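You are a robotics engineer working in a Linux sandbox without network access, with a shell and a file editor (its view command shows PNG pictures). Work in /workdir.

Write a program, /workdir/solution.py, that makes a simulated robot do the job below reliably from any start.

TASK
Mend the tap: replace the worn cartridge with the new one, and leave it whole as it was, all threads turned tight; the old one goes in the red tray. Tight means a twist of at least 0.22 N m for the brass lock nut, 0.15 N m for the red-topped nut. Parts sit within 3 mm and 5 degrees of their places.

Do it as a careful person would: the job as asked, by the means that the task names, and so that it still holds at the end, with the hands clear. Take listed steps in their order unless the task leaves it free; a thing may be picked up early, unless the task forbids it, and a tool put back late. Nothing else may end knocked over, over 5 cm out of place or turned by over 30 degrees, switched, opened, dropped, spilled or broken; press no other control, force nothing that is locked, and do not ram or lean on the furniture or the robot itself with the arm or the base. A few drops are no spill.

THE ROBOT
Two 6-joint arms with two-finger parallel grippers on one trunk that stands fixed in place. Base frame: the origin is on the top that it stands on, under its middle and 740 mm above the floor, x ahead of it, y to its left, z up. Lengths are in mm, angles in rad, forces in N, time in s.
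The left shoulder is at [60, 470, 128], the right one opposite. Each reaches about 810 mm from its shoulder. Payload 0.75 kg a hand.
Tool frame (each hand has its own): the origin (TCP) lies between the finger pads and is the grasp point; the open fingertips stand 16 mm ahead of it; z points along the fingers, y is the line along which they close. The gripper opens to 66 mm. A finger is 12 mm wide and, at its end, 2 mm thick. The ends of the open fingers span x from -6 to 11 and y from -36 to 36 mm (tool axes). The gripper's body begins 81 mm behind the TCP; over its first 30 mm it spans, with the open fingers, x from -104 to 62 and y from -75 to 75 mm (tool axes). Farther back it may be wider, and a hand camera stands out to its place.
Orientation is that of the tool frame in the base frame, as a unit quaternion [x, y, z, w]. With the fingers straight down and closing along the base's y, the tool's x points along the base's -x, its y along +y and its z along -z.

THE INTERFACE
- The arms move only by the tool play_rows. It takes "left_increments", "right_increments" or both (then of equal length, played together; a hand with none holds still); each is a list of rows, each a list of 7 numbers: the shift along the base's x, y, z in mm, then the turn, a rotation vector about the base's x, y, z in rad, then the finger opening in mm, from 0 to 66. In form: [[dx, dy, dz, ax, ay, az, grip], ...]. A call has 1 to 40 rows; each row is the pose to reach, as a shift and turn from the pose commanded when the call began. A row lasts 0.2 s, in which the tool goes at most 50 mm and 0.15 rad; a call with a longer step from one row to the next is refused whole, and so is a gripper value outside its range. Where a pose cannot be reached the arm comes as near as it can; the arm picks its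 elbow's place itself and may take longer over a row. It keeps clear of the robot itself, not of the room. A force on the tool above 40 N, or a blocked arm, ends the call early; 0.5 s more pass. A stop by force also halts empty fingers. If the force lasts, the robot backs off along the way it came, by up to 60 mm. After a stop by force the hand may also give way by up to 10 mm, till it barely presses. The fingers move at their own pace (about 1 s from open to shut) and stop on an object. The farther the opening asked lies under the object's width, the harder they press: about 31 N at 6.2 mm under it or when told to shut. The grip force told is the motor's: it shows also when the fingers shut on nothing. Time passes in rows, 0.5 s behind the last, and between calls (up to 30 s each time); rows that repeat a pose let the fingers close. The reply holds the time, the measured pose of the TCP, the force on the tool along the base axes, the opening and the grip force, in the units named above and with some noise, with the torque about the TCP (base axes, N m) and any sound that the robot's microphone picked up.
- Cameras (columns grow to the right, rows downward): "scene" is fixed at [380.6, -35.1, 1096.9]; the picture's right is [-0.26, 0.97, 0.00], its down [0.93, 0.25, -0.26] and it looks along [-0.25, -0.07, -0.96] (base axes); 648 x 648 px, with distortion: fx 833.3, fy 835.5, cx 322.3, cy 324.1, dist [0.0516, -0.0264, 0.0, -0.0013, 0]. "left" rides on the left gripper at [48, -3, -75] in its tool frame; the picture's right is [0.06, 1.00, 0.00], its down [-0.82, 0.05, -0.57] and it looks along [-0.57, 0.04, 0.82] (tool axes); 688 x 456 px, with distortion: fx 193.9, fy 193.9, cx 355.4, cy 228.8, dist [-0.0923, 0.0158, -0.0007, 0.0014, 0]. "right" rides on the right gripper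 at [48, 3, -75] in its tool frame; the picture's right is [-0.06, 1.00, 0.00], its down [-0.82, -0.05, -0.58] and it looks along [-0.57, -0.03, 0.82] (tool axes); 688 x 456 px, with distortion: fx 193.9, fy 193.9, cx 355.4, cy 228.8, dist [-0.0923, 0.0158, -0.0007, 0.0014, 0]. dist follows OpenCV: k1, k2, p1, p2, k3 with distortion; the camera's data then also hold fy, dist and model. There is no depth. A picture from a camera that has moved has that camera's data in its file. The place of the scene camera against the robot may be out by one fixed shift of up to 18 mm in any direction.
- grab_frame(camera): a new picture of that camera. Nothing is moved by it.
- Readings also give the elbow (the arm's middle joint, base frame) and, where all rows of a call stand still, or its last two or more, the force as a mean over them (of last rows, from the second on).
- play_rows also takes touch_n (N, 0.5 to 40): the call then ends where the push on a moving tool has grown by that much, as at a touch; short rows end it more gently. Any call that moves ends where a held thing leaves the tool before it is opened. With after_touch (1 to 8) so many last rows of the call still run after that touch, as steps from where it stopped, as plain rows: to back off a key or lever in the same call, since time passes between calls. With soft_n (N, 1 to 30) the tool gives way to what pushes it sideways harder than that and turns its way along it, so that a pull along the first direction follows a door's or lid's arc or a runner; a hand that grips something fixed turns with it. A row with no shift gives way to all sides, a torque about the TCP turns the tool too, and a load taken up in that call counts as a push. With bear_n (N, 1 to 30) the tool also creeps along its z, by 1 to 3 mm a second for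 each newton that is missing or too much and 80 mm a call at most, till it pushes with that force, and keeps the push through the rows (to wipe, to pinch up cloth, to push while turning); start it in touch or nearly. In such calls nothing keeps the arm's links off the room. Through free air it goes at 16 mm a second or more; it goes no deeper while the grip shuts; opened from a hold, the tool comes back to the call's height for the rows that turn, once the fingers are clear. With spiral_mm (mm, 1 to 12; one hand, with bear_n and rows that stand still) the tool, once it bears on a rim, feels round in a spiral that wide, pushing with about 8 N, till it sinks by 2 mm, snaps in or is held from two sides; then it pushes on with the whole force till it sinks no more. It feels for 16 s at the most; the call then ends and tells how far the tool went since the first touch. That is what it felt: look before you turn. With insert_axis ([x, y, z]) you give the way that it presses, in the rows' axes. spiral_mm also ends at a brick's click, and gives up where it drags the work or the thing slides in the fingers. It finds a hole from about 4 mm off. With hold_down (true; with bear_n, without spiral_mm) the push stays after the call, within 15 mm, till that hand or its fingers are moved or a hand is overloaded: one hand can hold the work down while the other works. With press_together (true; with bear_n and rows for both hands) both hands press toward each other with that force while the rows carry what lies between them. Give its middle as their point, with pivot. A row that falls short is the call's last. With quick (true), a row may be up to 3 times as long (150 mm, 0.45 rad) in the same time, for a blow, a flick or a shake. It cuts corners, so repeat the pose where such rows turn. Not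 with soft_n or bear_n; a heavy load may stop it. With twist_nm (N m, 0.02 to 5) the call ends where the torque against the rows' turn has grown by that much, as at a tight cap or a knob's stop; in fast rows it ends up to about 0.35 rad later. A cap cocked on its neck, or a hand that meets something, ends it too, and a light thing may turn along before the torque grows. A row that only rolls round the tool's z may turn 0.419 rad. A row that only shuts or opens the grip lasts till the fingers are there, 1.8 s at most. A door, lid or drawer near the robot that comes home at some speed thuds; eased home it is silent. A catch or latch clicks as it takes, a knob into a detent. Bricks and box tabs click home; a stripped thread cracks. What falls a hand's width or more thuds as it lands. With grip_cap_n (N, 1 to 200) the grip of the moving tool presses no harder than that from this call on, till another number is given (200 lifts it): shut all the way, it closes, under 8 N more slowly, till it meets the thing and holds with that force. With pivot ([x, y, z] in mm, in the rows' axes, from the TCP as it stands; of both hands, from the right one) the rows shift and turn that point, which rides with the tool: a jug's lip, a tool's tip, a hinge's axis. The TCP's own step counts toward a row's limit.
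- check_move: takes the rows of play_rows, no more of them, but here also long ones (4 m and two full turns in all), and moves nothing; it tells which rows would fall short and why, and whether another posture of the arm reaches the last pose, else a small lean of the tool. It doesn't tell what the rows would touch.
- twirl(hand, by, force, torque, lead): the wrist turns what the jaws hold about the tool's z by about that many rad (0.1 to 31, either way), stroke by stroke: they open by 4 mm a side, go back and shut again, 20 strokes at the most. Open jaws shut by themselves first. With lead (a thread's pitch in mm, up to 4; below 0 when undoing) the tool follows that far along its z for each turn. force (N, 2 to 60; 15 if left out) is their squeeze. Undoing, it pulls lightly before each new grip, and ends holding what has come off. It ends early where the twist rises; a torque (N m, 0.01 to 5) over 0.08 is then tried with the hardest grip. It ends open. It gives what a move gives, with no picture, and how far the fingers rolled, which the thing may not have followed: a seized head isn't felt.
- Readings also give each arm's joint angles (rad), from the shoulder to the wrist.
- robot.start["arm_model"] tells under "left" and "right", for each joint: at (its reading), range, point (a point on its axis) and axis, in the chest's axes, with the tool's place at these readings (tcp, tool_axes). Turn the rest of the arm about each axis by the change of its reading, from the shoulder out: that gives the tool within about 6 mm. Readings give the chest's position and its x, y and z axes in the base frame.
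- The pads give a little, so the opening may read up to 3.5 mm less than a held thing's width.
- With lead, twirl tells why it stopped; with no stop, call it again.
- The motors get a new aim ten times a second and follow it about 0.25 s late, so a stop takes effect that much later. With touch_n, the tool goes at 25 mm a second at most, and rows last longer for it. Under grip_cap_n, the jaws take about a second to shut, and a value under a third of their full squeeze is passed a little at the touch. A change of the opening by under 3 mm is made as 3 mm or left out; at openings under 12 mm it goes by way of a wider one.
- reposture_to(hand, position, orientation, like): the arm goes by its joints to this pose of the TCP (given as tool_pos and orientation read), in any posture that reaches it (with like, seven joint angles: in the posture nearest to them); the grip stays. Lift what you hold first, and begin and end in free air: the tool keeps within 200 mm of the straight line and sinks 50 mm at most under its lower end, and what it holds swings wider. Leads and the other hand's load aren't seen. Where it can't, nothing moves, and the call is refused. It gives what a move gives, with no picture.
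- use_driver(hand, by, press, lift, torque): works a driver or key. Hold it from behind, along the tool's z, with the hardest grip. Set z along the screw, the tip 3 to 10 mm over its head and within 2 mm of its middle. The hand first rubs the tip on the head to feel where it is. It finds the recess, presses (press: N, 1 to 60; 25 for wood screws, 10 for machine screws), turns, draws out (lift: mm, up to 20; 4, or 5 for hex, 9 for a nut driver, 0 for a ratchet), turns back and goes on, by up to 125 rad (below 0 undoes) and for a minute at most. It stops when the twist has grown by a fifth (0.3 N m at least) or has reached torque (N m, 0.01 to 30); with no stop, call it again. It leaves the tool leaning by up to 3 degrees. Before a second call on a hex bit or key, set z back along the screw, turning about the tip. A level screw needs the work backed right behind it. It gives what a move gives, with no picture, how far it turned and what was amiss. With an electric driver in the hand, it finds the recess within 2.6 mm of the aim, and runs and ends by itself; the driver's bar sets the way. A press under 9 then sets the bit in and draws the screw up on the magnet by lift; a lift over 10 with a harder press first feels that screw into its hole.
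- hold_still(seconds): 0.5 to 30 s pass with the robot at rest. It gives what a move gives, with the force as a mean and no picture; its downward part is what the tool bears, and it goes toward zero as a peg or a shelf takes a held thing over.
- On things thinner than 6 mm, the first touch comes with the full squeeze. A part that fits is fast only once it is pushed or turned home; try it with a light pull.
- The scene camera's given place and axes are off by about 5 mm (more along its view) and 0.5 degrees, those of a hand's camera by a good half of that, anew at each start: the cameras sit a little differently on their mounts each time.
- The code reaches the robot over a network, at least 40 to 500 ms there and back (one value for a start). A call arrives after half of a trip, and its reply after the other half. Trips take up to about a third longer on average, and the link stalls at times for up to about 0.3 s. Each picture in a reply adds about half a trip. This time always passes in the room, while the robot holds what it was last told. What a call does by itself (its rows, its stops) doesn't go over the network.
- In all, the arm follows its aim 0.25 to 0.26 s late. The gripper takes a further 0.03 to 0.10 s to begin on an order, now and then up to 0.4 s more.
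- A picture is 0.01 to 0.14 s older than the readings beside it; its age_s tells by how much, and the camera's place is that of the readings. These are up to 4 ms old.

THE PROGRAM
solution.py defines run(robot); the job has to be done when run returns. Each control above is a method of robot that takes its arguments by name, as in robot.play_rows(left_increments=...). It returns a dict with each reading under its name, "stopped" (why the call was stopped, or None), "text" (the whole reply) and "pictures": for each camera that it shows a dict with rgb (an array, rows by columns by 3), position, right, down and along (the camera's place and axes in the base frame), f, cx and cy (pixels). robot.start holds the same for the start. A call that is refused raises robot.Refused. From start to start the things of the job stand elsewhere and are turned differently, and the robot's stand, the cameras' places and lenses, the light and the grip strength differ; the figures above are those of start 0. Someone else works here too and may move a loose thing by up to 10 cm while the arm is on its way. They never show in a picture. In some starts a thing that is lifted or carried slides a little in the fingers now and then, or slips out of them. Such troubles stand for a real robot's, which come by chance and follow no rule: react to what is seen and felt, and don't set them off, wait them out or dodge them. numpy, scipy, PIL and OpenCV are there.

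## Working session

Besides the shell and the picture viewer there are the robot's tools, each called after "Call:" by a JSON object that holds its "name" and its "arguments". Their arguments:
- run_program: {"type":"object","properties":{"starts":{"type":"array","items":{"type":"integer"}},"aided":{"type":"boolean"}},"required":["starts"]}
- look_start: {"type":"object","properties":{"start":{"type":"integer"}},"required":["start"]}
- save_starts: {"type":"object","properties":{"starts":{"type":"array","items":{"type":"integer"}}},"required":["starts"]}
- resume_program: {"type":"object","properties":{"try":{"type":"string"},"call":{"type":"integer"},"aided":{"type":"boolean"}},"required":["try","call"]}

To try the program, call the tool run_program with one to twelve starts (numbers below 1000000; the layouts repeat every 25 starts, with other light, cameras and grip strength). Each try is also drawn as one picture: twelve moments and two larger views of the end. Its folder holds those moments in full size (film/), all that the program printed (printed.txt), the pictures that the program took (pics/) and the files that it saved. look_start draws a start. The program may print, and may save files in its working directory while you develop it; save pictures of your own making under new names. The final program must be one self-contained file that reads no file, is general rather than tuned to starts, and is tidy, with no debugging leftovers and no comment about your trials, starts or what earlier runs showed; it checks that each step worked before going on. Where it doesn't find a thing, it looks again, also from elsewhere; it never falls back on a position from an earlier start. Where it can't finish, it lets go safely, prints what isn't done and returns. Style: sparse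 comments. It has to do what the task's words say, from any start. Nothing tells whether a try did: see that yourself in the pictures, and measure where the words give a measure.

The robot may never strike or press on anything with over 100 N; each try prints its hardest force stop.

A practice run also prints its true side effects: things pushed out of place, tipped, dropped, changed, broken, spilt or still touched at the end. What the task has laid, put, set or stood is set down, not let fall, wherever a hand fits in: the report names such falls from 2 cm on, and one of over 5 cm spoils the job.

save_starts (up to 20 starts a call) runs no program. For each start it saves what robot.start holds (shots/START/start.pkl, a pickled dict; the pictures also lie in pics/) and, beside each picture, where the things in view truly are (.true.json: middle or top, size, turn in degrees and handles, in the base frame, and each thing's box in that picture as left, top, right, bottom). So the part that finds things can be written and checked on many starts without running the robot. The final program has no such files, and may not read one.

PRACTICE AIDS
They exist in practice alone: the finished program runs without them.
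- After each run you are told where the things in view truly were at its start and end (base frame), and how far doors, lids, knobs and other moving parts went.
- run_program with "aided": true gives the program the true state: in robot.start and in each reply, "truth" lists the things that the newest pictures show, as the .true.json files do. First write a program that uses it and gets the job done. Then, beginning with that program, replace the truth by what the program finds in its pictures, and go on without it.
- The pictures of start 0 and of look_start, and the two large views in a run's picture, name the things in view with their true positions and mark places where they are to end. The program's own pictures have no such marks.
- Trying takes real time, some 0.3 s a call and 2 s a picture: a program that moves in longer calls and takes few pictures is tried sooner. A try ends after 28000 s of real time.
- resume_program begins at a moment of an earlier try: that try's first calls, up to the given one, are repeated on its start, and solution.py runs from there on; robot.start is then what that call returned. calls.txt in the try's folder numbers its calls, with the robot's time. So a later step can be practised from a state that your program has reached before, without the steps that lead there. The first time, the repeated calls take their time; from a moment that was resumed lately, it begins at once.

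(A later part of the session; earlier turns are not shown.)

```bash
cd /workdir; cut -c1-175 runs/014_start0/printed.txt | head -60
```

```text
[ 115. -120.  150.] 100 err [-0.4  1.3 -1.5] dev [-1.3  1.1 18.1 -0.8 -5.4 -5.1] tau [-0.12  0.87  1.17] [-0.09, -0.04, -0.06]
[ 115. -120.  140.] 10 err [-0.4  0.1 -2.1] dev [-0.7  4.1 12.2 -0.8 -2.6 -2.5] tau [-0.44  1.07  1.21] [-0.07, -0.05, -0.08]
[ 115. -120.  130.] 10 err [-0.3  0.  -2.2] dev [-0.4  4.1 11.7 -0.8 -2.3 -4.2] tau [-0.06  1.08  1.32] [-0.13, -0.08, -0.04]
[ 115. -120.  120.] 10 err [-0.2 -0.1 -2.5] dev [-0.1  3.8 10.9 -0.8 -1.3 -1.8] tau [-0.32  1.08  1.33] [-0.14, -0.04, -0.11]
[ 115. -120.  130.] 10 err [ -1.   -4.8 -11.2] dev [-0.3 -7.3 -6.3 -0.7  0.7 -2.1] tau [-0.1  -1.   -1.71] [0.11, -0.11, -0.07]
[ 115. -120.  140.] 10 err [ -1.1  -4.5 -12.6] dev [ -1.2 -12.2  -4.8   0.2  -1.6  -3.3] tau [-0.07 -1.77 -1.76] [0.09, -0.1, 0.02]
[ 115. -120.  150.] 10 err [ -1.3  -4.9 -12.6] dev [-1.6 -9.7 -7.7  0.2 -1.1 -3.7] tau [-0.3  -1.79 -1.64] [0.1, -0.07, -0.11]
[ 115. -120.  140.] 30 err [-0.4 -0.8 -4.6] dev [ 0.1 -0.7  9.3 -1.5 -3.2 -1.5] tau [-0.2   0.04  1.21] [-0.12, -0.04, -0.01]
[ 115. -120.  130.] 30 err [-0.1 -0.4 -2. ] dev [ 0.3  5.4 10.8 -0.8 -2.6 -1.4] tau [-0.26  1.05  1.26] [-0.12, -0.03, -0.15]
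[ 115. -120.  120.] 30 err [-0.2 -1.7 -2.5] dev [ 0.6  8.6  4.8 -0.8  0.  -1.1] tau [-0.46  1.05  1.3 ] [-0.11, -0.08, -0.09]
[ 115. -120.  130.] 30 err [-0.7 -4.5 -9.6] dev [ 0.7 -4.  -4.6 -1.3 -0.2 -0.8] tau [-0.17 -0.03 -1.59] [0.09, -0.09, -0.06]
[ 115. -120.  140.] 30 err [ -1.   -4.7 -13. ] dev [  0.2 -12.3  -6.1  -1.8  -0.5  -1.2] tau [-0.2  -1.71 -1.7 ] [0.11, -0.05, -0.08]
[ 115. -120.  150.] 30 err [ -1.   -4.6 -13.2] dev [  0.2 -11.5  -7.5  -1.8   0.2  -1.3] tau [-0.2  -1.73 -1.67] [0.05, -0.08, -0.11]
[ 115. -120.  140.] 100 err [-0.2 -1.2 -6.3] dev [ 0.6 -2.5  5.6 -1.2  0.4 -1. ] tau [-0.25 -0.56  1.17] [-0.15, -0.01, -0.05]
[ 115. -120.  130.] 100 err [-0.1 -1.2 -2.5] dev [ 0.7  7.3  6.6 -0.8 -0.4 -1.1] tau [-0.09  0.93  1.33] [-0.11, -0.07, 0.01]
[ 115. -120.  120.] 100 err [ 0.1 -0.6 -1.4] dev [ 1.   6.5 11.5 -0.8 -4.5 -0.8] tau [-0.05  1.12  1.27] [-0.12, -0.02, 0.02]
[ 115. -120.  130.] 100 err [ -1.1  -5.8 -10.6] dev [-0.3 -4.7 -7.4 -0.4 -2.6 -2.2] tau [-0.07 -0.86 -1.42] [0.12, -0.05, -0.01]
[ 115. -120.  140.] 100 err [ -1.   -5.  -12.7] dev [  0.4 -11.   -6.6  -1.8  -1.2  -1.1] tau [ 0.08 -1.85 -1.68] [0.1, -0.05, 0.0]
[ 115. -120.  150.] 100 err [ -0.7  -3.6 -13.4] dev [  0.6 -14.9  -3.9  -1.8   0.1  -0.9] tau [-0.18 -1.73 -1.55] [0.1, -0.03, -0.05]
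[ 115. -120.  150.] 10 err [ -0.7  -3.6 -12.8] dev [  0.8 -13.1  -4.1  -2.1   0.3  -0.7] tau [-0.21 -1.7  -1.53] [0.08, -0.03, -0.06]
[ 115. -120.  150.] 10 err [ -0.6  -3.4 -12.5] dev [  1.  -13.5  -2.5  -2.1  -0.8  -0.5] tau [-0.12 -1.78 -1.11] [0.04, -0.05, -0.03]
[ 115. -120.  150.] 10 err [ -0.4  -3.1 -12.1] dev [  0.4 -12.7  -2.1  -0.4   0.2  -1.4] tau [-0.15 -1.72 -1.02] [0.08, -0.03, -0.03]
[ 115. -120.  150.] 10 err [ -0.4  -3.  -11.9] dev [  0.4 -12.8  -1.2  -0.4  -0.5  -1.5] tau [-0.16 -1.64 -0.98] [0.06, -0.09, 0.0]
[ 115. -110.  150.] 10 err [ 0.7 -4.6 -6.7] dev [ 5.1  4.4 -3.6 -2.3 -3.2  3.7] tau [ 0.17  0.88 -1.49] [0.1, -0.05, 0.06]
[ 115. -100.  150.] 10 err [ 2.  -5.9 -6.8] dev [ 8.9  8.3 -8.2 -2.3 -2.1  7.5] tau [ 0.36  1.02 -1.46] [0.04, -0.01, 0.1]
[ 115. -110.  150.] 10 err [ 1.1 -0.1 -7.8] dev [  3.9 -13.1  15.   -1.6  -8.    4.3] tau [ 0.16 -1.61  1.2 ] [-0.1, 0.0, 0.01]
[ 115. -120.  150.] 10 err [-0.4  0.  -8.4] dev [ -0.  -12.5  10.9  -2.   -2.9  -1.5] tau [-0.13 -1.62  1.29] [-0.11, 0.0, -0.02]
[ 115. -130.  150.] 10 err [-1.7  0.7 -7.8] dev [ -4.1 -14.1  13.6  -1.9  -4.5  -3.6] tau [-0.53 -1.49  1.21] [-0.11, -0.04, -0.1]
[ 115. -140.  150.] 10 err [-2.  -0.2 -7.4] dev [ -4.7 -11.3  10.4  -1.8  -4.4  -4.2] tau [-0.43 -1.45  1.29] [-0.1, -0.01, -0.14]
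[ 115. -130.  150.] 10 err [-0.9 -4.6 -7.2] dev [ 0.8  3.6 -5.9 -2.1 -0.9  1.4] tau [ 0.07  0.72 -1.78] [0.1, -0.03, 0.0]
[ 115. -120.  150.] 10 err [ 0.7 -4.5 -6.7] dev [ 5.3  4.8 -4.8 -2.5 -0.8  6. ] tau [ 0.19  0.77 -1.7 ] [0.12, -0.04, 0.05]
[ 115. -110.  150.] 60 err [ 1.5 -5.  -7.9] dev [ 7.6  5.4 -9.  -2.5  3.2  8.2] tau [ 0.38  0.87 -1.57] [0.11, -0.05, 0.09]
[ 115. -100.  150.] 60 err [ 1.5 -5.2 -7.4] dev [ 7.3  5.8 -7.1 -2.3 -0.7  5.9] tau [ 0.33  0.89 -1.49] [-0.03, -0.02, 0.12]
[ 115. -110.  150.] 60 err [ 0.6 -0.5 -9.1] dev [  2.7 -12.7  10.1  -1.7  -3.4   1.2] tau [ 0.12 -1.68  1.18] [-0.09, -0.03, 0.05]
[ 115. -120.  150.] 60 err [-0.8  0.2 -7.3] dev [ -1.2 -11.9  14.   -2.   -6.6  -2.7] tau [-0.31 -1.75  1.16] [-0.11, -0.01, -0.05]
[ 115. -130.  150.] 60 err [-1.8  1.  -6. ] dev [ -4.5 -13.3  18.9  -2.  -10.6  -6. ] tau [-0.44 -1.52  1.2 ] [-0.1, 0.0, -0.12]
[ 115. -140.  150.] 60 err [-1.6  1.9 -6.5] dev [ -4.4 -15.9  19.1  -2.2  -6.5  -3.8] tau [-0.28 -1.44  1.24] [-0.11, 0.0, -0.11]
[ 115. -130.  150.] 60 err [-0.6 -4.4 -6.8] dev [ 1.5  3.2 -4.  -2.1 -2.4  2.1] tau [ 0.12  0.63 -1.62] [0.05, -0.01, 0.02]
[ 115. -120.  150.] 60 err [ 0.8 -4.9 -7.3] dev [ 5.6  4.1 -6.2 -2.1 -0.8  6.2] tau [ 0.46  0.8  -1.62] [0.11, -0.04, 0.09]
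[ 125. -120.  150.] 10 err [-2.9 -4.8 -7.5] dev [ -4.5   6.9 -10.2  -2.1   2.4  -5.9] tau [-0.33  0.93 -1.54] [0.1, -0.01, -0.12]
[ 135. -120.  150.] 10 err [-2.3 -3.4 -6.5] dev [-3.6  3.4 -2.1 -1.4 -2.  -5.2] tau [-0.27  0.96 -1.6 ] [0.14, -0.03, -0.17]
[ 125. -120.  150.] 10 err [ 2.3 -2.4 -6.4] dev [ 8.6 -2.4  5.4 -1.7 -3.7  9. ] tau [ 0.27 -0.55  0.37] [-0.11, -0.02, 0.12]
[ 115. -120.  150.] 10 err [ 1.7 -0.5 -6.8] dev [ 6.3 -8.1 11.  -2.4 -3.5  6.9] tau [ 0.35 -1.24  1.18] [-0.1, 0.01, 0.11]
[ 105. -120.  150.] 10 err [ 1.9 -1.3 -8.2] dev [ 7.2 -9.4  7.4 -2.5 -2.7  7.9] tau [ 0.43 -1.58  1.08] [-0.12, -0.04, 0.14]
[  95. -120.  150.] 10 err [ 2.9 -0.9 -8.2] dev [ 10.2 -10.8   9.1  -3.2  -2.9  11.1] tau [ 0.46 -1.58  1.2 ] [-0.08, 0.01, 0.16]
[ 105. -120.  150.] 10 err [-1.8 -1.7 -8. ] dev [-2.8 -5.2  3.  -3.1 -0.4 -3.9] tau [-0.44 -0.68  0.02] [0.03, -0.03, -0.17]
[ 115. -120.  150.] 10 err [-2.5 -2.9 -7.7] dev [-4.4 -0.8 -1.4 -2.4 -0.5 -5.8] tau [-0.49 -0.23 -0.99] [0.11, -0.08, -0.14]
```

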